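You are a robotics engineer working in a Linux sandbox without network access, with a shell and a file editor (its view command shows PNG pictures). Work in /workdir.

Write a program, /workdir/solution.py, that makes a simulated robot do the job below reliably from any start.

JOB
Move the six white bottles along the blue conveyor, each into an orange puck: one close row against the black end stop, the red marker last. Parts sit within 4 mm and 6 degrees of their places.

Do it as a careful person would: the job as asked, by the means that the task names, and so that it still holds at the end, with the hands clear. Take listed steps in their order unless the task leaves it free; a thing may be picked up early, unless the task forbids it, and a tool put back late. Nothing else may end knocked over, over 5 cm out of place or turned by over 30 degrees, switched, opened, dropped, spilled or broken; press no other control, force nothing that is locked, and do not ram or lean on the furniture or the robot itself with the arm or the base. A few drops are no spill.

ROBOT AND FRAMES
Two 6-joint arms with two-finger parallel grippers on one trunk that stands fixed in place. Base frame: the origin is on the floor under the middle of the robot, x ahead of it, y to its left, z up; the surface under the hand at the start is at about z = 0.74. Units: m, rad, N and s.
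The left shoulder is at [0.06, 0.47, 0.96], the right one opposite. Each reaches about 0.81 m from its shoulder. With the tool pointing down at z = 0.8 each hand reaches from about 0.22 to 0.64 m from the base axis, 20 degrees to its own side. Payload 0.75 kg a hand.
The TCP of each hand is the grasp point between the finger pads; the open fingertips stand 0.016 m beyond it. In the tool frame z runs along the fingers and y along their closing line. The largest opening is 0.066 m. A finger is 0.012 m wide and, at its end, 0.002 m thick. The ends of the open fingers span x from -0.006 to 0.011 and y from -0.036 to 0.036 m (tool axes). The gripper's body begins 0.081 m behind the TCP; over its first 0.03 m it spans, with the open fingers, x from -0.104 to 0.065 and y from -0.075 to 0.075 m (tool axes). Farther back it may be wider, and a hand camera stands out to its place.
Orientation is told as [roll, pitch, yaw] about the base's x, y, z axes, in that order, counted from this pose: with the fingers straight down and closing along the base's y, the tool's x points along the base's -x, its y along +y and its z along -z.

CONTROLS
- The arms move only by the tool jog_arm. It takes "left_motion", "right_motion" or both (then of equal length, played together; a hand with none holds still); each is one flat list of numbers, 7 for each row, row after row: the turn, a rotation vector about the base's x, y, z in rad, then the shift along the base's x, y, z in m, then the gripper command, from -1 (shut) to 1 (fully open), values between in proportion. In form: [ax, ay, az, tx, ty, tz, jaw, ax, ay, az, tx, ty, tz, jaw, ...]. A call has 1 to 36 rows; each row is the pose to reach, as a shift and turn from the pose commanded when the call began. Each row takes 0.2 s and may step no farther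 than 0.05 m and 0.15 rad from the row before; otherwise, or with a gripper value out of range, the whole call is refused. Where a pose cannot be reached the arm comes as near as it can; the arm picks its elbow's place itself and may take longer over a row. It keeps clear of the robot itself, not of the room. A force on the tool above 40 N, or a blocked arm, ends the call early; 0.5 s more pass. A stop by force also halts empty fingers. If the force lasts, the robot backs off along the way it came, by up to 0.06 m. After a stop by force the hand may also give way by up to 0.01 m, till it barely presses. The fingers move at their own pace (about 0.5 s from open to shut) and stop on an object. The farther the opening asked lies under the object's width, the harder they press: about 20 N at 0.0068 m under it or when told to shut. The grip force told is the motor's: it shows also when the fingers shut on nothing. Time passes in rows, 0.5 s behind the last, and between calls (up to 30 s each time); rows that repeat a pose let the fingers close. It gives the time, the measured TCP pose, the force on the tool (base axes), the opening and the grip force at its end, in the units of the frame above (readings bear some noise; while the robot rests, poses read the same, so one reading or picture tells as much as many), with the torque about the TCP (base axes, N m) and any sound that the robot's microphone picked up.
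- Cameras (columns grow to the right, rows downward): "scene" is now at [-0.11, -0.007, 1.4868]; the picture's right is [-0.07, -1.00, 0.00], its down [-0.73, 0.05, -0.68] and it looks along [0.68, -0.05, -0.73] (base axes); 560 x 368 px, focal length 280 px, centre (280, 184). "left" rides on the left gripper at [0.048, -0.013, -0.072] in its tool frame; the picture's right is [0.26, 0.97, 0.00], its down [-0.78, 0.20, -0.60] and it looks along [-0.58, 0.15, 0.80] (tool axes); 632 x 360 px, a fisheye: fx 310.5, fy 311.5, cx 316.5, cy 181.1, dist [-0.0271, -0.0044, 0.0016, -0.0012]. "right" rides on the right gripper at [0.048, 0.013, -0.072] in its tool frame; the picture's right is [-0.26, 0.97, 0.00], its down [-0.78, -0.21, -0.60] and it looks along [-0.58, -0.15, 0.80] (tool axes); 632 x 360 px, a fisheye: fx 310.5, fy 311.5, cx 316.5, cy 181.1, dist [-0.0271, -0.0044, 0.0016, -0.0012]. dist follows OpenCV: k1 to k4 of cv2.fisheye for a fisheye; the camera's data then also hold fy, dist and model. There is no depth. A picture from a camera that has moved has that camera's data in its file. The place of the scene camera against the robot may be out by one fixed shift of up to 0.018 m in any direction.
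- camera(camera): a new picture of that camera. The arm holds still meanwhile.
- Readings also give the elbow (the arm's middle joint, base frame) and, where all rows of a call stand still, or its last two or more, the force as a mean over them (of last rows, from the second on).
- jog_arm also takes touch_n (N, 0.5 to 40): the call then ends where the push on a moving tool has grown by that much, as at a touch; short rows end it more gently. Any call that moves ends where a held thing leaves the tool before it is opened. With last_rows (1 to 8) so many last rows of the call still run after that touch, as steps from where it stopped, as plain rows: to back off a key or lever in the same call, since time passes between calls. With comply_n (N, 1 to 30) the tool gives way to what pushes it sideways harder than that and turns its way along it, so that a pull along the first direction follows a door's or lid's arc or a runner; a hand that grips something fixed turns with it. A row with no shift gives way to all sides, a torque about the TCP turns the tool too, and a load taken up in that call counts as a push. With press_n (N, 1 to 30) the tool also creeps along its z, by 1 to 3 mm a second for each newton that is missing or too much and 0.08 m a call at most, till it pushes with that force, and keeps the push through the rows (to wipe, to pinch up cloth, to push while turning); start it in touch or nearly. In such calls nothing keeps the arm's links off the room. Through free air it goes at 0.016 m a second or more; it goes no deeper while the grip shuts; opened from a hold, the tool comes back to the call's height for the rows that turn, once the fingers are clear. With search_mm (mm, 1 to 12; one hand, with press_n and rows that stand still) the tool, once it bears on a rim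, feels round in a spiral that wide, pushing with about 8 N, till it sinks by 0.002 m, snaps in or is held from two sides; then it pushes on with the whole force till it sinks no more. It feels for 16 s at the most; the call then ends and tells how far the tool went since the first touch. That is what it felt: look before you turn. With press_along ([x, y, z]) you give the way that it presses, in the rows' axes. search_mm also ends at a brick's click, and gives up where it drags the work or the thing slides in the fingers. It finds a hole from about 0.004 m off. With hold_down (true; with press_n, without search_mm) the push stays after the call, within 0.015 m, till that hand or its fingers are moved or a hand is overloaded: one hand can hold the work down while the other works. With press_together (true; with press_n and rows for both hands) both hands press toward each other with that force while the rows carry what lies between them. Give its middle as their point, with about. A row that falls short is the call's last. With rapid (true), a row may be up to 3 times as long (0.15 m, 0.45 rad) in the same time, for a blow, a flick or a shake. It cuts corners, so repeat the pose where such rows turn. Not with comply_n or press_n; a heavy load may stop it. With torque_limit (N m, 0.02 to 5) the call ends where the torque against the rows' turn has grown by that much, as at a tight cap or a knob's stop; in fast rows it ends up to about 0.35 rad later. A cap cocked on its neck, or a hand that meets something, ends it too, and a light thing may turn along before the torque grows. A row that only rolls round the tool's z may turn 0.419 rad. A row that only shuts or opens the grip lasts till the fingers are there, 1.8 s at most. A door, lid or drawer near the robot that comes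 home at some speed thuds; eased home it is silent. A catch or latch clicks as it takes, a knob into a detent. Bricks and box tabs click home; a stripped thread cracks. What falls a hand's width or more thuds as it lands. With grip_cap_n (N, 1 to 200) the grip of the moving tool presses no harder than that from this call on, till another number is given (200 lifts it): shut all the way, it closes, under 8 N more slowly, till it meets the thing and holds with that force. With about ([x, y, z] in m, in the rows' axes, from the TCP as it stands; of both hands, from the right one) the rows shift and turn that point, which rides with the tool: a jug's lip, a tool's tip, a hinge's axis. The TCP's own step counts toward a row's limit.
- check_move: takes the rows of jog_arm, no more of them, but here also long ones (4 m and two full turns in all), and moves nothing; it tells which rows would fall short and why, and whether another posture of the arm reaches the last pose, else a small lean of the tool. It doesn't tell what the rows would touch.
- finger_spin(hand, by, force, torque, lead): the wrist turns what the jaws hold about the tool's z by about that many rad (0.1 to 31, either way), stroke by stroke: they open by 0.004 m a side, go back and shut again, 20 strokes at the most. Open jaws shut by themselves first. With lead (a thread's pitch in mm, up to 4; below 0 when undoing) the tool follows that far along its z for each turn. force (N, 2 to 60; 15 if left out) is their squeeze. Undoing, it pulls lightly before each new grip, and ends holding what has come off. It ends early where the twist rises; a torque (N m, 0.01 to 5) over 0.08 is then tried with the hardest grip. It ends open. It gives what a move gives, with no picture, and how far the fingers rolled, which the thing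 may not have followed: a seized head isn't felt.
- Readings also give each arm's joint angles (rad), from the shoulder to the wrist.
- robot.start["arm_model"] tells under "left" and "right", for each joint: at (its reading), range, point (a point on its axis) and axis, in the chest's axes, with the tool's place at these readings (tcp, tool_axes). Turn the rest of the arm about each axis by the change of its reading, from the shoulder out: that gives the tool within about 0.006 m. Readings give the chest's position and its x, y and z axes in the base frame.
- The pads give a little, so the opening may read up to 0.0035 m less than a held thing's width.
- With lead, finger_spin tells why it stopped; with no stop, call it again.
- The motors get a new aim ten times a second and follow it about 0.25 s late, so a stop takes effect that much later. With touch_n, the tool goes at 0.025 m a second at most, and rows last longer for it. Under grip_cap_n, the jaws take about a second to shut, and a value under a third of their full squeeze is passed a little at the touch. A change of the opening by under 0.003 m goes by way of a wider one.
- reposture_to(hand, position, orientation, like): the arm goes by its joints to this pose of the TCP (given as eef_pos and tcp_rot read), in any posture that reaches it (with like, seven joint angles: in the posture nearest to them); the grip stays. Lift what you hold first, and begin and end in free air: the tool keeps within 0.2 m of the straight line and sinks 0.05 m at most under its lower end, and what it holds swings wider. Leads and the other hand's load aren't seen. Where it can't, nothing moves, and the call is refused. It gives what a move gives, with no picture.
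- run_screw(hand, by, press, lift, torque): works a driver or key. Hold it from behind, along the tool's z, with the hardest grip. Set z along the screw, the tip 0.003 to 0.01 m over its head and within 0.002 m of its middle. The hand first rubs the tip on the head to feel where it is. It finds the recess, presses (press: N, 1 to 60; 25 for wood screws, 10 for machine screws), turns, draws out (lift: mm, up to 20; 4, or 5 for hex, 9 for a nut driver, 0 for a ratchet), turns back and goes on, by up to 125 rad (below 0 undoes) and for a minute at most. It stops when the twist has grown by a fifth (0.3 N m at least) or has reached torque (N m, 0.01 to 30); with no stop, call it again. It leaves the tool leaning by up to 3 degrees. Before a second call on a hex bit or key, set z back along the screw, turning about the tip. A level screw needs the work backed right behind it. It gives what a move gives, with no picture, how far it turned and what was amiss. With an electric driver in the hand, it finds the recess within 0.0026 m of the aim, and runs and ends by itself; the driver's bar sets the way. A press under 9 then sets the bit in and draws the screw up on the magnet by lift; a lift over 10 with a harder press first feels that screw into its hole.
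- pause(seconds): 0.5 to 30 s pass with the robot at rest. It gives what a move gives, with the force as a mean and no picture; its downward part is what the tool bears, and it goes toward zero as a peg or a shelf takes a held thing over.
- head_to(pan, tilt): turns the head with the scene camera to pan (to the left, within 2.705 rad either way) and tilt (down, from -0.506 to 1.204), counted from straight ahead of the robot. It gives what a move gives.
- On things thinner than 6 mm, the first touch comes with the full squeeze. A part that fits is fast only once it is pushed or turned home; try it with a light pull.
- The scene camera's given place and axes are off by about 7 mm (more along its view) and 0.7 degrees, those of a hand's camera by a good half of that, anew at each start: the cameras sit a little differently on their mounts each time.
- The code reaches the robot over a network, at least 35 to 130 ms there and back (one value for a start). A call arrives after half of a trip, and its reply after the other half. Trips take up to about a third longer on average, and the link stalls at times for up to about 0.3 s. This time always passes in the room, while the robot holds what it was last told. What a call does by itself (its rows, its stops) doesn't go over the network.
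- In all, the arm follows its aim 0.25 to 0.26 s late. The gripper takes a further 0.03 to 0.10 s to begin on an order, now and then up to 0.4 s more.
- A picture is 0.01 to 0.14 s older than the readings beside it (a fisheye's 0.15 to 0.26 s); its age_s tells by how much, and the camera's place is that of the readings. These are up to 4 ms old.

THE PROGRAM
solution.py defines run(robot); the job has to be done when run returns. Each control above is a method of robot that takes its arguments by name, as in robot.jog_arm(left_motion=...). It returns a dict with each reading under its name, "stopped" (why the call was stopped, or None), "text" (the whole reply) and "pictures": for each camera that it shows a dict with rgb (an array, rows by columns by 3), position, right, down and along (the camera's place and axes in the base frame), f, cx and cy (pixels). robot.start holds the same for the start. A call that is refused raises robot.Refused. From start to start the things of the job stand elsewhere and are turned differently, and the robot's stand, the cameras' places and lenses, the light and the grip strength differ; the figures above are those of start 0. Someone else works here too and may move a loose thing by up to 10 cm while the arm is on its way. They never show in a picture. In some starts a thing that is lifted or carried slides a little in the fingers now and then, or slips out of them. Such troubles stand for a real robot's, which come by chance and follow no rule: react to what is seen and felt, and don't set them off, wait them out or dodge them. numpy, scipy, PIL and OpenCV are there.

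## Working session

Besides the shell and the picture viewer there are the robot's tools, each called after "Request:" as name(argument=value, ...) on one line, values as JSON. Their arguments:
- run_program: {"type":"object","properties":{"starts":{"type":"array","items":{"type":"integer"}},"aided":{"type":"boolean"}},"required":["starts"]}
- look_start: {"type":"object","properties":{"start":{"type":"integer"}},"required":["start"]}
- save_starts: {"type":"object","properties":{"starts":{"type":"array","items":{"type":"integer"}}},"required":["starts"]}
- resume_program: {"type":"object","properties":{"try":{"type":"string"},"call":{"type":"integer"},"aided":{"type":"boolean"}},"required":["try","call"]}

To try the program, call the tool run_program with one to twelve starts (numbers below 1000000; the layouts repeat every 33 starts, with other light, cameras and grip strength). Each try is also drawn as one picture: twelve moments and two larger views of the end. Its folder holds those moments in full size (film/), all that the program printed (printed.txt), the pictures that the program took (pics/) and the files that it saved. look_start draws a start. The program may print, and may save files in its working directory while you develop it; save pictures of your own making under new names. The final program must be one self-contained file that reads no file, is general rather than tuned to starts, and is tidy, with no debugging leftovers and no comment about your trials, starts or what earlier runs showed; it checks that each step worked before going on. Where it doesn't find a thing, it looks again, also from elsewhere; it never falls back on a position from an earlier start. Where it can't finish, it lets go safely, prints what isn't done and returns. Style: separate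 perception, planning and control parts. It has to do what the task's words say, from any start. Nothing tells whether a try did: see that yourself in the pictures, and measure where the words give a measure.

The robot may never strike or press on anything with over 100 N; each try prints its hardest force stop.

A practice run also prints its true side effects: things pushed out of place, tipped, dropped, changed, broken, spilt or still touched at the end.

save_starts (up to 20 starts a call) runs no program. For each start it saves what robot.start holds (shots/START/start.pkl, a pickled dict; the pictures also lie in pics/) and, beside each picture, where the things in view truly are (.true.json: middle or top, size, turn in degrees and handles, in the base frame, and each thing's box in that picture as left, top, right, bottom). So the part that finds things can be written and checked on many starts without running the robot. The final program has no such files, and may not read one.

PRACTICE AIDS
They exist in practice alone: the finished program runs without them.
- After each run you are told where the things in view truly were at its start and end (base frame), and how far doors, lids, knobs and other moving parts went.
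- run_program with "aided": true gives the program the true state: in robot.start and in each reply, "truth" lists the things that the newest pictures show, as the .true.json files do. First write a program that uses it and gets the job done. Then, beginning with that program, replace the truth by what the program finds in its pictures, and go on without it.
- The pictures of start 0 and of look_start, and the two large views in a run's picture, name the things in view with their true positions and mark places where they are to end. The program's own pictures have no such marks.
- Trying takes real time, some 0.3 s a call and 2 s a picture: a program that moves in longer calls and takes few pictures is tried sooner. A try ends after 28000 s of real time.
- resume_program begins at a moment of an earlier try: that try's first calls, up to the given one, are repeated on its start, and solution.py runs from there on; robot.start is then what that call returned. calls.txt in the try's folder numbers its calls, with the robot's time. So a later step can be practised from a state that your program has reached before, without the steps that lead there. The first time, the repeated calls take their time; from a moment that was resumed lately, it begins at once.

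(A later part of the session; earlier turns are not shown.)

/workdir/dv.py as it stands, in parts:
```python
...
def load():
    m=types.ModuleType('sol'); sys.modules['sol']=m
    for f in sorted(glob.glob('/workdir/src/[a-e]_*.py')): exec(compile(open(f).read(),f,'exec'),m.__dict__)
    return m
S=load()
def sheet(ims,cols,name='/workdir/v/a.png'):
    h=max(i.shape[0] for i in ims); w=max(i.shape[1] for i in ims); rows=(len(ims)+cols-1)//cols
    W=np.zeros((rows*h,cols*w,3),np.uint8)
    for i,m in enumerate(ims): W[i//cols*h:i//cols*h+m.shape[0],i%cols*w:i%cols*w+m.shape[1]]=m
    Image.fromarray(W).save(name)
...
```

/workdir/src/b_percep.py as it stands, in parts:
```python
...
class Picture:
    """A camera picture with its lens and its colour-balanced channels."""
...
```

```bash
cd /workdir; ls; ls src runs; wc -l src/*.py; cat src/a_model.py
```

```text
an1.py
an2.py
an3.py
an4.py
an5.py
an6.py
dv.py
geo.py
pics
runs
shots
solution.py
src
start0
t1.py
v
runs:
002_start1
003_start0
004_start2
004_start7
005_start2

src:
a_model.py
b_percep.py
  179 src/a_model.py
  569 src/b_percep.py
  748 total
"""Build a close row of bottles in pucks against the conveyor's end stop, the red marker last."""
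from collections import namedtuple

import cv2
import numpy as np
from scipy.ndimage import gaussian_filter1d, map_coordinates
from scipy.spatial import ConvexHull
from scipy.spatial.transform import Rotation

# ======================================================================================
# Geometry: poses, the arms' kinematics and the shapes of the things
# ======================================================================================

HANDS = ("right", "left")
UP = np.array([0.0, 0.0, 1.0])


def turn(vector):
    return cv2.Rodrigues(np.asarray(vector, float))[0]


def turn_vector(matrix):
    return Rotation.from_matrix(matrix).as_rotvec()


def about_y(angle):
    c, s = np.cos(angle), np.sin(angle)
    return np.array([[c, 0, s], [0, 1, 0], [-s, 0, c]])


def about_z(angle):
    c, s = np.cos(angle), np.sin(angle)
    return np.array([[c, -s, 0], [s, c, 0], [0, 0, 1]])


def length(vector):
    return np.linalg.norm(vector, axis=-1)


def unit(vector):
    return vector / np.maximum(length(vector), 1e-12)[..., None]


class Pose:
    """A rigid placement. `a @ b` chains poses, `a @ points` carries points."""

    def __init__(self, p=(0, 0, 0), R=None):
        self.p = np.array(p, float)
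        self.R = np.eye(3) if R is None else R

    def __matmul__(self, other):
        if isinstance(other, Pose):
            return Pose(self.p + self.R @ other.p, self.R @ other.R)
        return np.asarray(other, float) @ self.R.T + self.p

    def inverse(self):
        return Pose(-self.R.T @ self.p, self.R.T)

    def shifted(self, shift):
        return Pose(self.p + shift, self.R)

    def turned(self, vector, pivot):
        rotation = turn(vector)
        return Pose(pivot + rotation @ (self.p - pivot), rotation @ self.R)

    def toward(self, other, share):
        return Pose(self.p + share * (other.p - self.p), turn(share * self.turn_to(other)) @ self.R)

    def turn_to(self, other):
        return turn_vector(other.R @ self.R.T)

    def lean(self):
        return float(np.arccos(np.clip(self.R[2, 2], -1, 1)))


class Solid:
    """A convex body, for telling what hides what."""

    def __init__(self, corners):
        self.planes = np.unique(ConvexHull(corners).equations.round(7), axis=0)

    def blocks(self, eye, points):
        """Which of the sight lines from the eye to the points pass through the body."""
        slope = (points - eye) @ self.planes[:, :3].T
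        reach = -(self.planes[:, :3] @ eye + self.planes[:, 3]) / np.where(slope == 0, 1e-12, slope)
        enter = np.where(slope < 0, reach, 0.0).max(axis=1)
        return enter < np.where(slope >= 0, reach, 1.0).min(axis=1).clip(max=1.0)


def box_corners(xs, ys, zs):
    return np.array([(x, y, z) for x in xs for y in ys for z in zs])


def ring(radius, z, angles):
    return np.stack([radius * np.cos(angles), radius * np.sin(angles), np.full(np.shape(angles), z)], -1)


def prism(radius, low, high):
    angles = np.linspace(0, 2 * np.pi, 12, endpoint=False)
    return Solid(np.vstack([ring(radius, low, angles), ring(radius, high, angles)]))


SHOULDER = {"left": np.array([0.06, 0.47, 0.96]), "right": np.array([0.06, -0.47, 0.96])}
UPPER_ARM = np.array([0.05955, 0.0, 0.3])
FOREARM = 0.3
WRIST_TO_TCP = 0.19974
ELBOW_OFFSET = np.arctan2(UPPER_ARM[0], UPPER_ARM[2])
TOOL_DOWN = np.diag([-1.0, 1.0, -1.0])
MAX_OPENING = 0.066


def links(hand, q):
    """Poses of the upper arm, the forearm and the tool."""
    upper = Pose(SHOULDER[hand], about_z(q[0]) @ about_y(q[1]))
    fore = Pose(upper @ UPPER_ARM, upper.R @ about_y(q[2]))
    R = fore.R @ about_z(q[3]) @ about_y(q[4]) @ about_z(q[5])
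    return upper, fore, Pose(fore.p + FOREARM * fore.R[:, 2] + WRIST_TO_TCP * R[:, 2], R)


def forward(hand, q):
    return links(hand, q)[2]


def inverse(hand, tool):
    """Joint angles with the elbow up; a pose out of reach gives a straight arm."""
    wrist = tool.p - WRIST_TO_TCP * tool.R[:, 2] - SHOULDER[hand]
    span, upper = length(wrist), length(UPPER_ARM)
    lift = np.arccos(np.clip((upper ** 2 + span ** 2 - FOREARM ** 2) / (2 * upper * span), -1, 1))
    bend = np.arccos(np.clip((span ** 2 - upper ** 2 - FOREARM ** 2) / (2 * upper * FOREARM), -1, 1))
    q0 = np.arctan2(wrist[1], wrist[0])
    q1 = np.arctan2(length(wrist[:2]), wrist[2]) - lift - ELBOW_OFFSET
    q2 = bend + ELBOW_OFFSET
    M = (about_z(q0) @ about_y(q1 + q2)).T @ tool.R
    return np.array([q0, q1, q2, np.arctan2(M[1, 2], M[0, 2]), np.arccos(np.clip(M[2, 2], -1, 1)),
                     np.arctan2(M[2, 1], -M[2, 0])])


def tool_axes(heading, tilt):
    """Fingers closing level; they point down, swung out by tilt toward the heading."""
    return about_z(heading) @ about_y(-tilt) @ TOOL_DOWN


def read_tool(reply, hand):
    R = Rotation.from_euler("xyz", reply[hand + "_tcp_rot"]).as_matrix() @ TOOL_DOWN
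    return Pose(reply[hand + "_eef_pos"], R)


# The finger on the tool's +y side, y counted from half the opening.
TIP = np.array([0.0029, 0.0, 0.016])
FINGER_BACK = np.array([[-0.0021, -0.0003, 0.016], [-0.0244, 0.0055, -0.05]])
FINGER_END = np.array([[-0.0021, -0.0003, 0.016], [0.0078, -0.0003, 0.016]])
FINGER_FRONT = np.array([[0.0078, 0.0007, 0.016], [0.0195, 0.0235, -0.04]])
FINGER_CORNERS = np.vstack([box_corners((-0.003, 0.009), (-0.001, 0.002), (0.0165,)),
                            box_corners((-0.025, 0.021), (0.004, 0.025), (-0.04,))])
KNUCKLE_CORNERS = np.vstack([box_corners((-0.025, 0.022), (0.003, 0.032), (-0.036,)),
                             box_corners((-0.028, 0.028), (0.004, 0.034), (-0.046, -0.08))])
BODY_CORNERS = box_corners((-0.104, 0.065), (-0.075, 0.075), (-0.081, -0.111))

TABLE_Z = 0.74
BELT_Z = 0.802
BELT_LENGTH = 0.82
BELT_HALF_WIDTH = 0.028
FRAME_HALF_WIDTH = 0.036
RAIL_INNER, RAIL_OUTER, RAIL_FOOT, RAIL_TOP = 0.027, 0.033, 0.004, 0.0135
STOP_THICKNESS, STOP_HEIGHT = 0.014, 0.036

PITCH = 0.05
PUCK_RADIUS, PUCK_HOLE, PUCK_HEIGHT, PUCK_FLOOR = 0.025, 0.0185, 0.028, 0.005
BOTTLE_RADIUS, LABEL_LOW, LABEL_HIGH = 0.0175, 0.0075, 0.0675
CAP_RADIUS, CAP_LOW, BOTTLE_HEIGHT = 0.014, 0.080, 0.096
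STEM_RADIUS, MARKER_HEIGHT = 0.011, 0.096
BOTTLES = 6

# Each kind of thing as a stack of cylinders: radius, foot, top.
SHAPES = {
    "puck": [(PUCK_RADIUS, 0.0, PUCK_HEIGHT)],
    "bottle": [(BOTTLE_RADIUS, 0.0, LABEL_HIGH), (CAP_RADIUS, CAP_LOW, BOTTLE_HEIGHT)],
    "marker": [(PUCK_RADIUS, 0.0, PUCK_HEIGHT), (STEM_RADIUS, PUCK_HEIGHT, MARKER_HEIGHT)],
}
```

```bash
cd /workdir; cat src/b_percep.py
```

```text
# ======================================================================================
# Perception: pictures, outlines, and one estimate of the things and of the arms' errors
# ======================================================================================


def ramp(value, low, high):
    return np.clip((value - low) / (high - low), 0.0, 1.0)


class Picture:
    """A camera picture with its lens and its colour-balanced channels."""

    def __init__(self, data):
        self.focal = np.array([data["f"], data.get("fy", data["f"])], float)
        self.centre = np.array([data["cx"], data["cy"]], float)
        self.dist = np.array(data["dist"]) if data.get("model") == "fisheye" else None
        u, _, vt = np.linalg.svd(np.array([data["right"], data["down"], data["along"]], float).T)
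        self.given_pose = Pose(data["position"], u @ vt)

        rgb = np.asarray(data["rgb"], np.float32)
        self.size = np.array(rgb.shape[1::-1])
        sparse = rgb[::4, ::4].reshape(-1, 3)
        top, low = sparse.max(axis=1), sparse.min(axis=1)
        plain = (top > 0.55 * np.percentile(top, 80)) & (top - low < 0.42 * top)
        red, green, blue = np.moveaxis(rgb / np.median(sparse[plain], axis=0), -1, 0)
        light = np.maximum(np.maximum(red, green), blue)
        warmth = (red - blue) / (red + blue + 0.25)
        yellowish = ramp((green - blue) / np.maximum(red - blue, 0.05), 0.14, 0.26)
        self.channels = {
            "warm": red - blue,
            "cold": np.maximum(blue - red, 0.0),
            "light": np.minimum(light, 0.9),
            "dark": -np.minimum(light, 0.7),
            "white": red,
            "orange": ramp(warmth, 0.15, 0.3) * yellowish,
            "red": ramp(warmth, 0.15, 0.3) * (1 - yellowish),
            "blue": ramp(-warmth, 0.12, 0.22),
            "black": 1 - ramp(light, 0.35, 0.6),
            "pale": ramp(np.minimum(red, green), 0.45, 0.75),
            "cream": ramp(warmth, 0.0, 0.05) * ramp(green, 0.45, 0.75),
        }

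    def project(self, points):
        """Pixels of points given in the camera's frame."""
        radial = np.maximum(length(points[..., :2]), 1e-12)
        angle = np.arctan2(radial, points[..., 2])
        if self.dist is None:
            spread = np.tan(np.minimum(angle, 1.4))
        else:
            angle = np.minimum(angle, 1.6)
            spread = angle * np.polyval([*self.dist[::-1], 1.0], angle ** 2)
        return points[..., :2] * (spread / radial)[..., None] * self.focal + self.centre

    def gradient(self, points):
        """How the pixels change with the points: n x 2 x 3."""
        pixels = self.project(points)
        return np.stack([(self.project(points + step) - pixels) / 1e-6 for step in 1e-6 * np.eye(3)], -1)

    def contains(self, pixels, margin=4):
        inside = np.all((pixels > margin) & (pixels < self.size - 1 - margin), axis=-1)
        if self.dist is not None:
            inside &= length(pixels - self.centre) < self.size[0] / 2 - margin
        return inside

    def sample(self, channel, pixels):
        return map_coordinates(self.channels[channel], [pixels[..., 1], pixels[..., 0]], order=1, mode="nearest")

    def find_edges(self, channel, pixels, normals, reach):
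        """Offset along each normal of the steepest fall of the channel, and how steep it is."""
        offsets = np.arange(-np.ceil(reach.max()) - 4, np.ceil(reach.max()) + 4.25, 0.5)
        probes = pixels[:, None] + normals[:, None] * offsets[:, None]
        fall = -2 * gaussian_filter1d(self.sample(channel, probes), 2.0, axis=1, order=1)
        nearness = np.abs(offsets) / reach[:, None]
        best = np.argmax(fall * (1 - 0.5 * nearness ** 2) * (nearness <= 1) * self.contains(probes), axis=1)
        best, rows = best.clip(1, len(offsets) - 2), np.arange(len(pixels))
        before, peak, after = fall[rows, best - 1], fall[rows, best], fall[rows, best + 1]
        offset = offsets[best] + 0.25 * (before - after) / np.minimum(before - 2 * peak + after, -1e-9)
        return offset, np.where((peak >= before) & (peak >= after) & (nearness[rows, best] <= 1), peak, 0.0)


# ---- Outlines: points on an edge, with its tangent and the way out, in the thing's frame.

Outline = namedtuple("Outline", "name channel points tangents outward")
EDGE_CONTRAST = {"warm": 0.03, "cold": 0.04, "light": 0.04, "dark": 0.03, "white": 0.04}


def arc(name, channel, radius, z, angles, outward=None):
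    radial = ring(1.0, 0.0, angles)
    outward = radial if outward is None else np.tile(outward, (len(angles), 1))
    return Outline(name, channel, ring(radius, z, angles), np.cross(UP, radial), outward)


def line(name, channel, start, end, outward, count):
    start, end = np.array(start), np.array(end)
    points = start + np.linspace(0.08, 0.92, count)[:, None] * (end - start)
    return Outline(name, channel, points, np.tile(unit(end - start), (count, 1)), np.tile(outward, (count, 1)))


def facing(eye, radius):
    """The bearing of the eye from a cylinder's axis, and half the angle of the side that it sees."""
    return np.arctan2(eye[1], eye[0]), np.arccos(min(1.0, radius / max(length(eye[:2]), 1e-9)))


def flanks(name, channel, eye, radius, low, high, count):
    bearing, half = facing(eye, radius)
    return [line(name, channel, ring(radius, low, angle), ring(radius, high, angle), ring(1.0, 0.0, angle), count)
            for angle in (bearing - half, bearing + half) if half > 0.5]


def rim(name, channel, eye, radius, z, near, count, share=0.92):
    """The near or far part of a cylinder's rim, as part of its silhouette."""
    bearing, half = facing(eye, radius)
    angles = np.linspace(-share, share, count) * (half if near else np.pi - half) + bearing + (0 if near else np.pi)
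    return [arc(name, channel, radius, z, angles)] if not near or half > 0.4 else []


def band_edge(name, eye, radius, z, outward):
    """Where a light band round a bottle ends on the dark glass."""
    bearing, half = facing(eye, radius)
    return [arc(name, "light", radius, z, bearing + half * np.linspace(-0.8, 0.8, 12), outward)] if half > 0.5 else []


def disc_outlines(name, eye):
    return (rim(name + " top", "warm", eye, PUCK_RADIUS, PUCK_HEIGHT, False, 18)
            + rim(name + " foot", "warm", eye, PUCK_RADIUS, 0.0, True, 12)
            + flanks(name + " side", "warm", eye, PUCK_RADIUS, 0.0, PUCK_HEIGHT, 4))


def puck_outlines(eye):
    angles = np.linspace(0, 2 * np.pi, 20, endpoint=False)
    hole = arc("hole", "white", PUCK_HOLE, PUCK_HEIGHT, angles)
    return disc_outlines("puck", eye) + [hole._replace(outward=-hole.outward)]


def marker_outlines(eye):
    return (disc_outlines("base", eye) + rim("stem top", "warm", eye, STEM_RADIUS, MARKER_HEIGHT, False, 8)
            + flanks("stem side", "warm", eye, STEM_RADIUS, PUCK_HEIGHT + 0.015, MARKER_HEIGHT, 8))


def bottle_outlines(eye):
    return (band_edge("label top", eye, BOTTLE_RADIUS, LABEL_HIGH, UP)
            + band_edge("label foot", eye, BOTTLE_RADIUS, LABEL_LOW, -UP)
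            + band_edge("cap foot", eye, CAP_RADIUS, CAP_LOW, -UP)
            + flanks("label side", "white", eye, BOTTLE_RADIUS, LABEL_LOW, LABEL_HIGH, 10)
            + flanks("cap side", "warm", eye, CAP_RADIUS, CAP_LOW, BOTTLE_HEIGHT, 3)
            + rim("cap top", "warm", eye, CAP_RADIUS, BOTTLE_HEIGHT, False, 10))


def belt_outlines(eye):
    """The borders of the blue: a rail's upper edge, the belt's own edge, and the foot of the stop."""
    found = []
    for side in (-1, 1):
        across = side * eye[0]
        rail = across > RAIL_INNER
        x, z = (RAIL_INNER, RAIL_TOP) if rail else (RAIL_INNER, RAIL_FOOT)
        name = "rail top" if rail else "rail foot"
        if not rail and x + (x - across) * z / (eye[2] - z) > BELT_HALF_WIDTH:
            x, z, name = BELT_HALF_WIDTH, 0.0, "belt edge"
        outward = np.array([side, 0, 0]) if not rail else np.array([side, 0, -1.0])
        for start in np.arange(0.0, BELT_LENGTH - 0.1, 0.2):
            found.append(line(name, "cold", (side * x, start, z), (side * x, start + 0.2, z), outward, 14))
    if eye[1] > 0.02:
        found.append(line("stop", "cold", (-0.018, 0, 0), (0.018, 0, 0), (0, -1.0, 0), 8))
    return found


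def finger_outlines(opening):
    found = []
    for side in (-1, 1):
        for edge, outward, count in ((FINGER_BACK, (-1.0, 0, 0), 14), (FINGER_END, UP, 5), (FINGER_FRONT, (1.0, 0, 0), 14)):
            start, end = (edge + (0, opening / 2, 0)) * (1, side, 1)
            cut = (0.2, 0.8) if edge is FINGER_END else (0.0, 0.85)
            found.append(line("finger", "dark", *(start + share * (end - start) for share in cut), outward, count))
    return found


OUTLINES = {"puck": puck_outlines, "bottle": bottle_outlines, "marker": marker_outlines, "belt": belt_outlines}
SOLIDS = {kind: [prism(r - 0.0003, low + 0.0005, high - 0.0005) for r, low, high in shape]
          for kind, shape in SHAPES.items()}
SOLIDS["belt"] = [Solid(box_corners(xs, ys, zs)) for xs, ys, zs in (
    ((-FRAME_HALF_WIDTH, FRAME_HALF_WIDTH), (-0.05, BELT_LENGTH), (TABLE_Z - BELT_Z, -0.001)),
    ((-RAIL_OUTER, -RAIL_INNER - 0.001), (0, BELT_LENGTH), (0.0, RAIL_TOP - 0.001)),
    ((RAIL_INNER + 0.001, RAIL_OUTER), (0, BELT_LENGTH), (RAIL_FOOT + 0.001, RAIL_TOP - 0.001)),
    ((-FRAME_HALF_WIDTH, FRAME_HALF_WIDTH), (-STOP_THICKNESS, -0.001), (0, STOP_HEIGHT)))]
FINGER_SOLIDS = {side: [Solid(corners * (1, side, 1)) for corners in (FINGER_CORNERS, KNUCKLE_CORNERS)] for side in (-1, 1)}
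ARM_SOLIDS = (prism(0.06, 0.0, 0.32), prism(0.05, -0.04, 0.34),
              Solid(np.vstack([BODY_CORNERS, box_corners((-0.04, 0.04), (-0.04, 0.04), (-0.24,))])))


# ---- Templates: where a standing thing shows which colour, +x pointing at the camera.

def fan(radius, z, first, last, count):
    return ring(radius, z, np.radians(np.linspace(first, last, count)))


TEMPLATES = {
    "puck": [("orange", 1, fan(0.0215, PUCK_HEIGHT, 0, 330, 12)),
             ("orange", -1, np.vstack([fan(0.031, PUCK_HEIGHT, 90, 270, 7), fan(0.031, 0.0, -60, 60, 5)]))],
    "marker": [("red", 1, np.vstack([fan(0.02, PUCK_HEIGHT, -90, 90, 5), fan(0.025, 0.018, -50, 50, 3),
                                     [(0, 0, z) for z in (0.05, 0.07, 0.085, 0.094)]])),
               ("red", -1, np.vstack([fan(0.017, MARKER_HEIGHT, 90, 270, 5), fan(0.031, 0.003, -80, 80, 5)]))],
    "bottle": [("black", 1, fan(0.0165, 0.0725, -50, 50, 5)),
               ("pale", 1, np.vstack([fan(BOTTLE_RADIUS, z, -45, 45, 3) for z in (0.063, 0.047, 0.033)])),
               ("cream", 1, np.vstack([fan(CAP_RADIUS, 0.089, -45, 45, 3), fan(0.007, BOTTLE_HEIGHT, 0, 270, 4)])),
               ("black", -1, fan(0.0235, 0.070, -90, 90, 2))],
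}
TEMPLATE_MIDDLE = {"puck": PUCK_HEIGHT, "marker": 0.05, "bottle": 0.07}
TEMPLATE_PASS = {"puck": 0.55, "marker": 0.55, "bottle": 0.5}


def detect(picture, eye, kind, spots, hidden):
    """Those of the spots where a thing of the kind stands, the surest first."""
    to_camera = eye.inverse()
    toward = unit((eye.p - spots) * (1, 1, 0))
    axes = np.stack([toward, np.cross(UP, toward), np.broadcast_to(UP, spots.shape)], axis=1)
    score = np.ones(len(spots))
    for channel, sign, points in TEMPLATES[kind]:
        shown = np.ones((len(spots), len(points)), bool)
        places = spots[:, None] + points @ axes
        pixels = picture.project(to_camera @ places)
        shown = picture.contains(pixels, 1)
        value = picture.sample(channel, pixels)
        value = value if sign > 0 else 1 - value
        promising = np.flatnonzero((value * shown).mean(axis=1) > 0.3)
        shown[promising] &= ~hidden(places[promising].reshape(-1, 3)).reshape(-1, len(points))
        score *= (value * shown).sum(axis=1) / np.maximum(shown.sum(axis=1), (0.7 if sign > 0 else 0.5) * len(points))
        keep = score > TEMPLATE_PASS[kind]
        spots, axes, score = spots[keep], axes[keep], score[keep]
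    found = []
    while len(spots):
        distance = length(spots - spots[np.argmax(score)])
        weight = np.maximum(score - 0.88 * score.max(), 0) * (distance < 0.012)
        found.append(weight @ spots / weight.sum())
        spots, score = spots[distance > 0.03], score[distance > 0.03]
    return found


def grid(xs, ys, z, step):
    return box_corners(np.arange(*xs, step), np.arange(*ys, step), (z,))


def detect_belt(picture, eye):
    """The belt's rough pose: its origin at the foot of the stop, its y against the flow."""
    step = 0.004
    xs, ys = np.arange(0.35, 0.85, step), np.arange(-0.85, 0.85, step)
    plane = np.stack([*np.meshgrid(xs, ys, indexing="ij"), np.full((len(xs), len(ys)), BELT_Z)], -1)
    pixels = picture.project(eye.inverse() @ plane)
    blue = (picture.sample("blue", pixels) > 0.5) & picture.contains(pixels, 1)
    count, labels, stats, _ = cv2.connectedComponentsWithStats(blue.astype(np.uint8), connectivity=4)
    strips = [k for k in range(1, count) if stats[k, cv2.CC_STAT_WIDTH] * step > 0.3
              and 0.02 < stats[k, cv2.CC_STAT_AREA] / stats[k, cv2.CC_STAT_WIDTH] * step < 0.065]
    if not strips:
        return None
    strip = plane[labels == max(strips, key=lambda k: stats[k, cv2.CC_STAT_AREA])]
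    end = np.percentile(strip[:, 1], 0.4)
    free = strip[(strip[:, 1] > end + 0.03) & (strip[:, 1] < end + 0.4)]
    slope, x = np.polyfit(free[:, 1] - end, free[:, 0], 1)
    return Pose((x - 0.003, end, BELT_Z), about_z(-np.arctan(slope)))


# ---- The estimate

class Belief:
    """A Gaussian over named blocks of numbers."""

    def __init__(self):
        self.mean, self.cov, self.block = np.zeros(0), np.zeros((0, 0)), {}

    def restart(self, key, sigma):
        if key not in self.block:
            self.block[key] = np.arange(len(self.mean), len(self.mean) + len(sigma))
            self.mean, self.cov = np.pad(self.mean, (0, len(sigma))), np.pad(self.cov, (0, len(sigma)))
        at = self.block[key]
        self.mean[at] = self.cov[at] = self.cov[:, at] = 0.0
        self.loosen(key, np.maximum(sigma, 1e-6))

    def loosen(self, key, sigma):
        at = self.block[key]
        self.cov[at, at] += np.square(sigma)

    def solve(self, rows, misfit):
        """The mean and covariance once `rows @ change = misfit` is measured with unit noise."""
        cov = np.linalg.solve(np.eye(len(self.mean)) + self.cov @ (rows.T @ rows), self.cov)
        return self.mean + cov @ (rows.T @ misfit), (cov + cov.T) / 2


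class Thing:
    """One thing: `base` is its pose in the room, or in the tool of its holder, before correction."""

    def __init__(self, kind, name):
        self.kind, self.name = kind, name
        self.base = self.holder = None
        self.pivot = np.zeros(3)
        self.confirmed = self.missing = False


Edges = namedtuple("Edges", "owner name rows misfit sharp scale pixels normals")

# Per arm: joint zeros, shift of the shoulder, shift and turn of the camera on its mount.
ARM_DOUBT = np.r_[0.015, 0.012, 0.012, 0.06, 0.025, 0.06, [0.006] * 3, [0.004] * 3, [0.005] * 3]
ARM_DRIFT = np.r_[[0.0004] * 3, [0.001] * 3, [0.0002] * 3, [0.0] * 6]
SCENE_DOUBT = np.r_[[0.013] * 3, [0.012] * 3]
SCENE_DRIFT = np.r_[[0.0002] * 3, [0.0004] * 3]


def sliding(sigma):
    """The doubt about a thing that stands on a level surface."""
    return np.array([sigma, sigma, 0.0002, 0, 0, 0])


class World:
    """Keeps track of all things and learns, from the same pictures, where the hands truly are."""

    def __init__(self, start):
        self.belief = Belief()
        self.belief.restart("scene", SCENE_DOUBT)
        self.mounts, self.joints, self.opening = {}, {}, {}
        for hand in HANDS:
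            self.belief.restart(hand, ARM_DOUBT)
            self.mounts[hand] = read_tool(start, hand).inverse() @ Picture(start["pictures"][hand]).given_pose
        self.belt = Thing("belt", "belt")
        self.pucks = [Thing("puck", f"puck {k + 1}") for k in range(BOTTLES)]
        self.bottles = [Thing("bottle", f"bottle {k + 1}") for k in range(BOTTLES)]
        self.marker = Thing("marker", "marker")
        self.things = [self.marker] + self.pucks + self.bottles
        for thing in self.things + [self.belt]:
            self.belief.restart(thing.name, np.zeros(6))
        self.note(start)

    def note(self, reply):
        for hand in HANDS:
            self.joints[hand] = inverse(hand, read_tool(reply, hand))
            self.opening[hand] = reply[hand + "_opening"]

    # Poses under the present estimate, or under the trial values `state`.

    def values(self, key, state=None):
        return (self.belief.mean if state is None else state)[self.belief.block[key]]

    def tool(self, hand, state=None):
        errors = self.values(hand, state)
        return forward(hand, self.joints[hand] + errors[:6]).shifted(errors[6:9])

    def joints_for(self, hand, tool):
        """The joint readings at which the tool truly has this pose."""
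        errors = self.values(hand)
        return inverse(hand, tool.shifted(-errors[6:9])) - errors[:6]

    def own_pose(self, thing, state=None):
        change = self.values(thing.name, state)
        return thing.base.turned(change[3:], thing.pivot).shifted(change[:3])

    def pose(self, thing, state=None):
        pose = self.own_pose(thing, state)
        return self.tool(thing.holder, state) @ pose if thing.holder else pose

    def eye(self, camera, picture, state=None):
        errors = self.values(camera, state)[-6:]
        mount = picture.given_pose if camera == "scene" else self.mounts[camera]
        mount = mount.turned(errors[3:], mount.p).shifted(errors[:3])
        return mount if camera == "scene" else self.tool(camera, state) @ mount

    def known(self):
        return [thing for thing in self.things if thing.base is not None]

    def put(self, thing, pose, doubt):
        thing.base, thing.pivot, thing.holder, thing.missing = pose, pose.p, None, False
        self.belief.restart(thing.name, doubt)

    def attach(self, thing, hand, grip, doubt):
        thing.base, thing.pivot, thing.holder = grip, TIP, hand
        self.belief.restart(thing.name, doubt)

    def doubt(self, thing, sigma):
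        self.belief.loosen(thing.name, sigma)

    # Reading a picture.

    def observe(self, camera, picture, fingers=False):
        """Update the estimate; afterwards each thing tells whether it was confirmed or is missing."""
        self.belief.loosen(camera, SCENE_DRIFT if camera == "scene" else ARM_DRIFT)
        if fingers:
            self.fit(camera, picture, [camera], (36, 24, 12, 6, 3, 3))
            return
        if self.belt.base is None:
            pose = detect_belt(picture, self.eye(camera, picture))
            if pose is None:
                return
            self.put(self.belt, pose, np.array([0.015, 0.015, 0.0002, 0, 0, 0.02]))
            self.fit(camera, picture, [self.belt], (8, 5, 3, 2))
        detected = self.match(camera, picture)
        owners = [self.belt] + self.known()
        while True:
            before = self.belief.mean.copy(), self.belief.cov.copy()
            support = self.fit(camera, picture, owners, (16, 8, 4, 2.5, 2.5))
            for thing in self.things:
                shown, agreeing = support.get(thing, (0, 0))
                if thing in owners or thing.base is None:
                    thing.confirmed = agreeing >= max(12, 0.45 * shown)
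                    if thing.confirmed or (shown >= 30 and thing not in detected):
                        thing.missing = not thing.confirmed and agreeing < 0.3 * shown
            misleading = [thing for thing in owners[1:] if not thing.confirmed and support.get(thing, (0, 0))[1]]
            if not misleading:
                return
            self.belief.mean, self.belief.cov = before
            owners = [owner for owner in owners if owner not in misleading]

    def twist_rows(self, pose_under, keys, state):
        """A pose, and how it moves with the state: 6 x n, as a twist about the origin."""
        pose, rows = pose_under(state), np.zeros((6, len(state)))
        for at in np.concatenate([self.belief.block[key] for key in keys if key]):
            trial = state.copy()
            trial[at] += 1e-6
            moved = pose_under(trial)
            skew = moved.R @ pose.R.T
            spin = np.array([skew[2, 1], skew[0, 2], skew[1, 0]]) / 1e-6
            rows[:, at] = np.r_[(moved.p - pose.p) / 1e-6 - np.cross(spin, pose.p), spin]
        return pose, rows

    def eye_rows(self, camera, picture, state):
        return self.twist_rows(lambda trial: self.eye(camera, picture, trial), [camera], state)

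    def owner_rows(self, owner, state):
        if owner in HANDS:
            return self.twist_rows(lambda trial: self.tool(owner, trial), [owner], state)
        return self.twist_rows(lambda trial: self.pose(owner, trial), [owner.name, owner.holder], state)

    def screens(self, camera, things):
        """The solids that can stand in a camera's way, with their poses."""
        found = [(self.pose(thing), solid) for thing in things for solid in SOLIDS[thing.kind]]
        for hand in HANDS:
            upper, fore, _ = links(hand, self.joints[hand])
            tool = self.tool(hand)
            if hand != camera:
                found += zip((upper, fore, tool), ARM_SOLIDS)
            for side, solids in FINGER_SOLIDS.items():
                found += [(tool @ Pose((0, side * self.opening[hand] / 2, 0)), solid) for solid in solids]
        return [(pose.inverse(), solid) for pose, solid in found]

    @staticmethod
    def hidden(screens, eye, points):
        blocked = np.zeros(len(points), bool)
        for to_own, solid in screens:
            blocked |= solid.blocks(to_own @ eye.p, to_own @ points)
        return blocked

    def sightings(self, camera, picture):
        """Rough places of the standing things that the picture shows: (kind, foot)."""
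        eye, belt = self.eye(camera, picture), self.pose(self.belt)
        screens = self.screens(camera, [self.belt] + [thing for thing in self.things if thing.holder])
        table = belt @ grid((-0.42, -0.045), (-0.12, BELT_LENGTH + 0.1), TABLE_Z - BELT_Z, 0.004)
        lane = belt @ grid((-0.021, 0.022), (0.0, BELT_LENGTH), 0.0, 0.003)
        return [(kind, spot) for kind in TEMPLATES for spots in (table, lane)
                for spot in detect(picture, eye, kind, spots, lambda points: self.hidden(screens, eye, points))]

    def match(self, camera, picture):
        """Pair the sightings with the things, the plainest first; a thing that has moved starts afresh."""
        eye = self.eye(camera, picture)
        sightings = [(kind, spot, picture.project(eye.inverse() @ (spot + UP * TEMPLATE_MIDDLE[kind])))
                     for kind, spot in self.sightings(camera, picture)]
        matched = []
        while True:
            pairs = []
            view = self.eye_rows(camera, picture, self.belief.mean)
            for thing in self.known():
                near = [k for k, (kind, spot, _) in enumerate(sightings) if kind == thing.kind and thing not in matched
                        and not thing.holder and np.all(np.abs(spot - thing.base.p) < (0.08, 0.08, 0.02))]
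                if near:
                    pixel, rows, noise = self.expected(thing, picture, view)
                    spread = np.linalg.inv(rows @ self.belief.cov @ rows.T + noise ** 2 * np.eye(2))
                    for k in near:
                        misfit = sightings[k][2] - pixel
                        pairs.append((misfit @ spread @ misfit, k, thing, rows / noise, misfit / noise))
            if not pairs or min(pair[0] for pair in pairs) > 12:
                break
            _, k, thing, rows, misfit = min(pairs, key=lambda pair: pair[0] + 4 * (pair[2].kind == "bottle"))
            self.belief.mean, self.belief.cov = self.belief.solve(rows, misfit)
            matched.append(thing)
            del sightings[k]
        for kind, spot, pixel in sightings:
            thing = self.stray(camera, picture, kind, spot, matched)
            if thing:
                self.put(thing, Pose(spot), sliding(0.05))
                now, rows, noise = self.expected(thing, picture, self.eye_rows(camera, picture, self.belief.mean))
                self.belief.mean, self.belief.cov = self.belief.solve(rows / noise, (pixel - now) / noise)
                matched.append(thing)
        return matched

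    def stray(self, camera, picture, kind, spot, matched):
        """The thing that an unexplained sighting must be, if any."""
        free = [thing for thing in self.things if thing.kind == kind and thing not in matched and not thing.holder]
        placed = [thing for thing in free if thing.base is not None]
        close = [thing for thing in placed if length(self.pose(thing).p - spot) < 0.035]
        gone = [thing for thing in placed if thing.missing]
        choice = close or gone
        if choice:
            return min(choice, key=lambda thing: length(self.pose(thing).p - spot))
        return next((thing for thing in free if thing.base is None), None)

    def expected(self, thing, picture, view):
        """Where the picture should show a thing's middle, how that moves with the state, and its noise."""
        eye, eye_rows = view
        pose, rows = self.owner_rows(thing, self.belief.mean)
        point = pose @ (UP * TEMPLATE_MIDDLE[thing.kind])
        seen = eye.inverse() @ point
        slope = picture.gradient(seen[None])[0] @ eye.R.T
        rows = np.hstack([slope, np.cross(point, slope)]) @ (rows - eye_rows)
        return picture.project(seen), rows, 1.0 + 0.003 * picture.focal[0] / length(seen)

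    def edges(self, camera, picture, owners, state, widest):
        """Look for the owners' outlines near where the state puts them."""
        eye, eye_rows = self.eye_rows(camera, picture, state)
        to_camera = eye.inverse()
        parts = []
        for owner in owners:
            pose, rows = self.owner_rows(owner, state)
            outlines = (finger_outlines(self.opening[owner]) if owner in HANDS
                        else OUTLINES[owner.kind](pose.inverse() @ eye.p))
            parts += [(owner, outline, pose, rows - eye_rows, pose @ outline.points) for outline in outlines]
        everything = np.vstack([part[4] for part in parts])
        shown = picture.contains(picture.project(to_camera @ everything), 6)
        if owners != [camera]:
            present = [self.belt] + [thing for thing in self.known() if not thing.missing]
            kept, self.belief.mean = self.belief.mean, state
            shown[shown] = ~self.hidden(self.screens(camera, present), eye, everything[shown])
            self.belief.mean = kept
        found = []
        for (owner, outline, pose, twist, points), use in zip(parts, np.split(shown, np.cumsum([len(p[4]) for p in parts]))):
            if not use.any():
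                continue
            points, seen = points[use], to_camera @ points[use]
            pixels, slope = picture.project(seen), picture.gradient(seen) @ eye.R.T
            tangents = unit(np.einsum("nij,nj->ni", slope, outline.tangents[use] @ pose.R.T))
            normals = tangents[:, ::-1] * (1, -1)
            normals *= np.sign(np.einsum("ni,nij,nj->n", normals, slope, outline.outward[use] @ pose.R.T))[:, None]
            pull = np.einsum("ni,nij->nj", normals, slope)
            rows = np.hstack([pull, np.cross(points, pull)]) @ twist
            spread = np.sqrt(np.maximum(np.sum(rows @ self.belief.cov * rows, axis=1), 0))
            misfit, contrast = picture.find_edges(outline.channel, pixels, normals, np.minimum(3 * spread + 2.5, widest))
            found.append(Edges(owner, outline.name, rows, misfit, contrast > EDGE_CONTRAST[outline.channel],
                               length(pull), pixels, normals))
        return found

    def fit(self, camera, picture, owners, reaches):
        """Fit the outlines to the picture, coarse to fine. Gives each owner's shown and agreeing points."""
        state, cov, found = self.belief.mean.copy(), self.belief.cov, []
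        for reach in reaches:
            found = self.edges(camera, picture, owners, state, reach)
            if not found:
                return {}
            rows = np.vstack([part.rows for part in found])
            misfit = np.concatenate([part.misfit for part in found])
            sharp = np.concatenate([part.sharp for part in found])
            noise = np.concatenate([np.hypot(0.4, 0.00025 * part.scale) for part in found])
            crowd = np.concatenate([np.full(len(part.sharp), max(1.0, part.sharp.sum() / 4)) for part in found])
            target, left = misfit + rows @ (state - self.belief.mean), np.zeros(len(misfit))
            for _ in range(4):
                weight = sharp / (noise * np.sqrt(crowd) * (1 + (left / np.maximum(2 * noise, reach / 3)) ** 2))
                state, cov = self.belief.solve(rows * weight[:, None], target * weight)
                left = target - rows @ (state - self.belief.mean)
        self.belief.mean, self.belief.cov = state, cov
        agreeing = sharp & (np.abs(left) < 1.0 + 2 * noise)
        support = {}
        for part, good in zip(found, np.split(agreeing, np.cumsum([len(part.sharp) for part in found]))):
            shown, count = support.get(part.owner, (0, 0))
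            support[part.owner] = shown + len(good), count + good.sum()
        return support
```

```bash
cd /workdir; cat dv.py t1.py; cat solution.py
```

```text
import sys,pickle,json,time,types,numpy as np,cv2
from PIL import Image
np.set_printoptions(suppress=True,precision=1,linewidth=200)
import glob
def load():
    m=types.ModuleType('sol'); sys.modules['sol']=m
    for f in sorted(glob.glob('/workdir/src/[a-e]_*.py')): exec(compile(open(f).read(),f,'exec'),m.__dict__)
    return m
S=load()
def sheet(ims,cols,name='/workdir/v/a.png'):
    h=max(i.shape[0] for i in ims); w=max(i.shape[1] for i in ims); rows=(len(ims)+cols-1)//cols
    W=np.zeros((rows*h,cols*w,3),np.uint8)
    for i,m in enumerate(ims): W[i//cols*h:i//cols*h+m.shape[0],i%cols*w:i%cols*w+m.shape[1]]=m
    Image.fromarray(W).save(name)
def draw(w,cam,data,s=1,owners=None):
    pic=S.Picture(data); im=cv2.resize(data['rgb'],None,fx=s,fy=s,interpolation=cv2.INTER_CUBIC)
    for e in w.edges(cam,pic,owners or [w.belt]+w.known(),w.belief.mean,2.5):
        for p,m,sh in zip(e.pixels,e.misfit,e.sharp):
            cv2.circle(im,tuple(np.round((p+.5)*s-.5).astype(int).tolist()),0 if s<1.5 else 1,(255,0,255) if not sh else (0,255,0) if abs(m)<1.5 else (255,255,0),-1)
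    return im
KIND={'orange puck':'puck','white bottle':'bottle','red lot marker':'marker'}
def errs(w,truth):
    out=[]
    for t in w.known():
        c=[x for x in truth if KIND.get(x['name'])==t.kind]
        if not c: continue
        p=w.pose(t)@[0,0,.014 if t.kind=='puck' else .048]
        d=min((p-np.array(x['centre']) for x in c),key=np.linalg.norm); out.append((t,d))
    return out
from dv import *
ims=[]
for s in range(12):
    d=pickle.load(open(f'shots/{s}/start.pkl','rb')); T=json.load(open(f'shots/{s}/pics/000_scene.true.json'))['things']
    w=S.World(d); t0=time.time()
    for h in S.HANDS: w.observe(h,S.Picture(d['pictures'][h]),fingers=True)
    for c in ('scene','right','left','scene'):
        w.observe(c,S.Picture(d['pictures'][c]))
        if w.belt.base is None: print(s,'no belt'); break
        E=np.array([e for t,e in errs(w,T)])[:,:2]*1000
        print(s,c,''.join('-' if t.base is None else 'C' if t.confirmed else 'M' if t.missing else '.' for t in w.things),E.mean(0),abs(E-E.mean(0)).max(0),w.pose(w.belt).p*1000,np.degrees(S.turn_vector(w.pose(w.belt).R)[2]).round(2),'%.1fs'%(time.time()-t0))
        if s in(0,2) and len(ims)<8: ims.append(draw(w,c,d['pictures'][c],1.5))
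sheet(ims[:3]+ims[4:7],2)
import numpy as np, pickle
from scipy.spatial.transform import Rotation as Rot
def run(robot):
    log=[dict(kind='start',r=robot.start)]; mv=[]
    cmd={}
    def go(hand,pos,tilt,az,spin=0,pause=True):
        R=Rot.from_euler('z',az)*Rot.from_euler('y',-tilt)*Rot.from_euler('z',spin)
        try:
            r=robot.reposture_to(hand=hand,position=list(map(float,pos)),orientation=list(map(float,R.as_euler('xyz'))))
        except robot.Refused as e:
            print('refused',pos,e); return None
        cmd[hand]=[np.array(pos,float),R]
        if pause: r=robot.pause(seconds=0.6)
        return r
    def jog(hand,d,n=1,hold=0,jaw=1):
        rows=[]
        for i in range(n+hold): rows+=[0,0,0,*(np.array(d)*min(1,(i+1)/n)),jaw]
        r=robot.jog_arm(**{hand+'_motion':[float(x) for x in rows]})
        cmd[hand][0]=cmd[hand][0]+d
        mv.append((hand,cmd[hand][0].copy(),cmd[hand][1].as_matrix(),{k:v for k,v in r.items() if k not in('pictures','truth')}))
        return r
    def shot(hand,r):
        if r is None: return
        p=robot.camera(camera=hand)
        log.append(dict(kind=hand,r=r,p=p))
    go('left',[0.3,0.55,1.1],0,0)
    go('right',[0.3,-0.55,1.1],0,0)
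    shot('scene',robot.pause(seconds=0.5))
    h='right'
    for pos,tilt,az,spin in [((0.36,-0.14,0.95),0,0,0),((0.4,-0.25,0.95),0,0.57,1.4),((0.35,0.05,0.93),0.4,1.06,-0.5),((0.3,-0.3,0.93),0.0,0.6,0.8),((0.4,-0.2,0.9),0.2,0,0),
          ((0.5,-0.25,0.88),0,0,0),((0.52,-0.25,0.95),-0.2,0,0),((0.565,-0.3,0.88),0,-1.57,0),((0.53,-0.33,0.87),0,-1.57,0),((0.6,-0.3,0.88),0,-1.57,0),((0.50,-0.3,0.85),0.4,-0.5,0),((0.565,-0.2,0.9),0.3,1.0,0),((0.58,-0.33,0.88),0,-0.3,0)]:
        shot(h,go(h,pos,tilt,az,spin))
    go(h,(0.45,-0.45,0.95),0,0)
    for j in (1,0.5,0,-0.5,-1):
        r=jog(h,np.zeros(3),1,3,j); p=robot.camera(camera=h); log.append(dict(kind='fingers',r=r,p=p))
    rng=np.random.default_rng(0)
    for pos,tilt,az in [((0.565,-0.3,0.92),0,0),((0.6,-0.05,0.92),0.8,0.65)]:
        go(h,pos,tilt,az)
        for ax in range(3):
            for s in [1]*5+[-1]*9+[1]*4:
                d=np.zeros(3); d[ax]=s*0.001; jog(h,d,1,0)
        for k in range(10):
            d=rng.normal(size=3)*0.01; jog(h,d,2,0); jog(h,0*d,1,0); jog(h,-d,2,2)
    pickle.dump(log,open('log.pkl','wb')); pickle.dump(mv,open('mv.pkl','wb'))
```

View /workdir/start0/pics/000_scene.png

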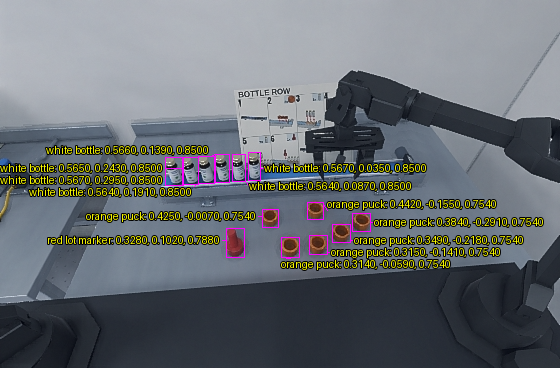

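```bash
cd /workdir; cat > t2.py <<'E'
from dv import *
ims=[]
for f in ('runs/004_start2/log.pkl','runs/004_start7/log.pkl','runs/005_start2/log.pkl'):
    L=pickle.load(open(f,'rb'))
    print(f,[e['kind'] for e in L])
    e=[e for e in L if e['kind']=='scene'][0]
    d=e['p']['pictures']['scene']; pic=S.Picture(d)
    ims.append(cv2.resize(d['rgb'],None,fx=1.5,fy=1.5)); 
    ims.append(cv2.resize((np.stack([pic.channels['orange'],pic.channels['black'],pic.channels['blue']],-1)*255).astype(np.uint8),None,fx=1.5,fy=1.5))
sheet(ims,2)
E
python3 t2.py
```

```text
runs/004_start2/log.pkl ['start', 'scene', 'right', 'right', 'right', 'right', 'right', 'right', 'right', 'right', 'right', 'right', 'right', 'left', 'left', 'left', 'left', 'left', 'left', 'left', 'left', 'left', 'left', 'left']
runs/004_start7/log.pkl ['start', 'scene', 'right', 'right', 'right', 'right', 'right', 'right', 'right', 'right', 'right', 'right', 'right', 'left', 'left', 'left', 'left', 'left', 'left', 'left', 'left', 'left', 'left', 'left']
runs/005_start2/log.pkl ['start', 'scene', 'right', 'right', 'right', 'right', 'right', 'right', 'right', 'right', 'right', 'right', 'right', 'right', 'right', 'fingers', 'fingers', 'fingers', 'fingers', 'fingers']
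```

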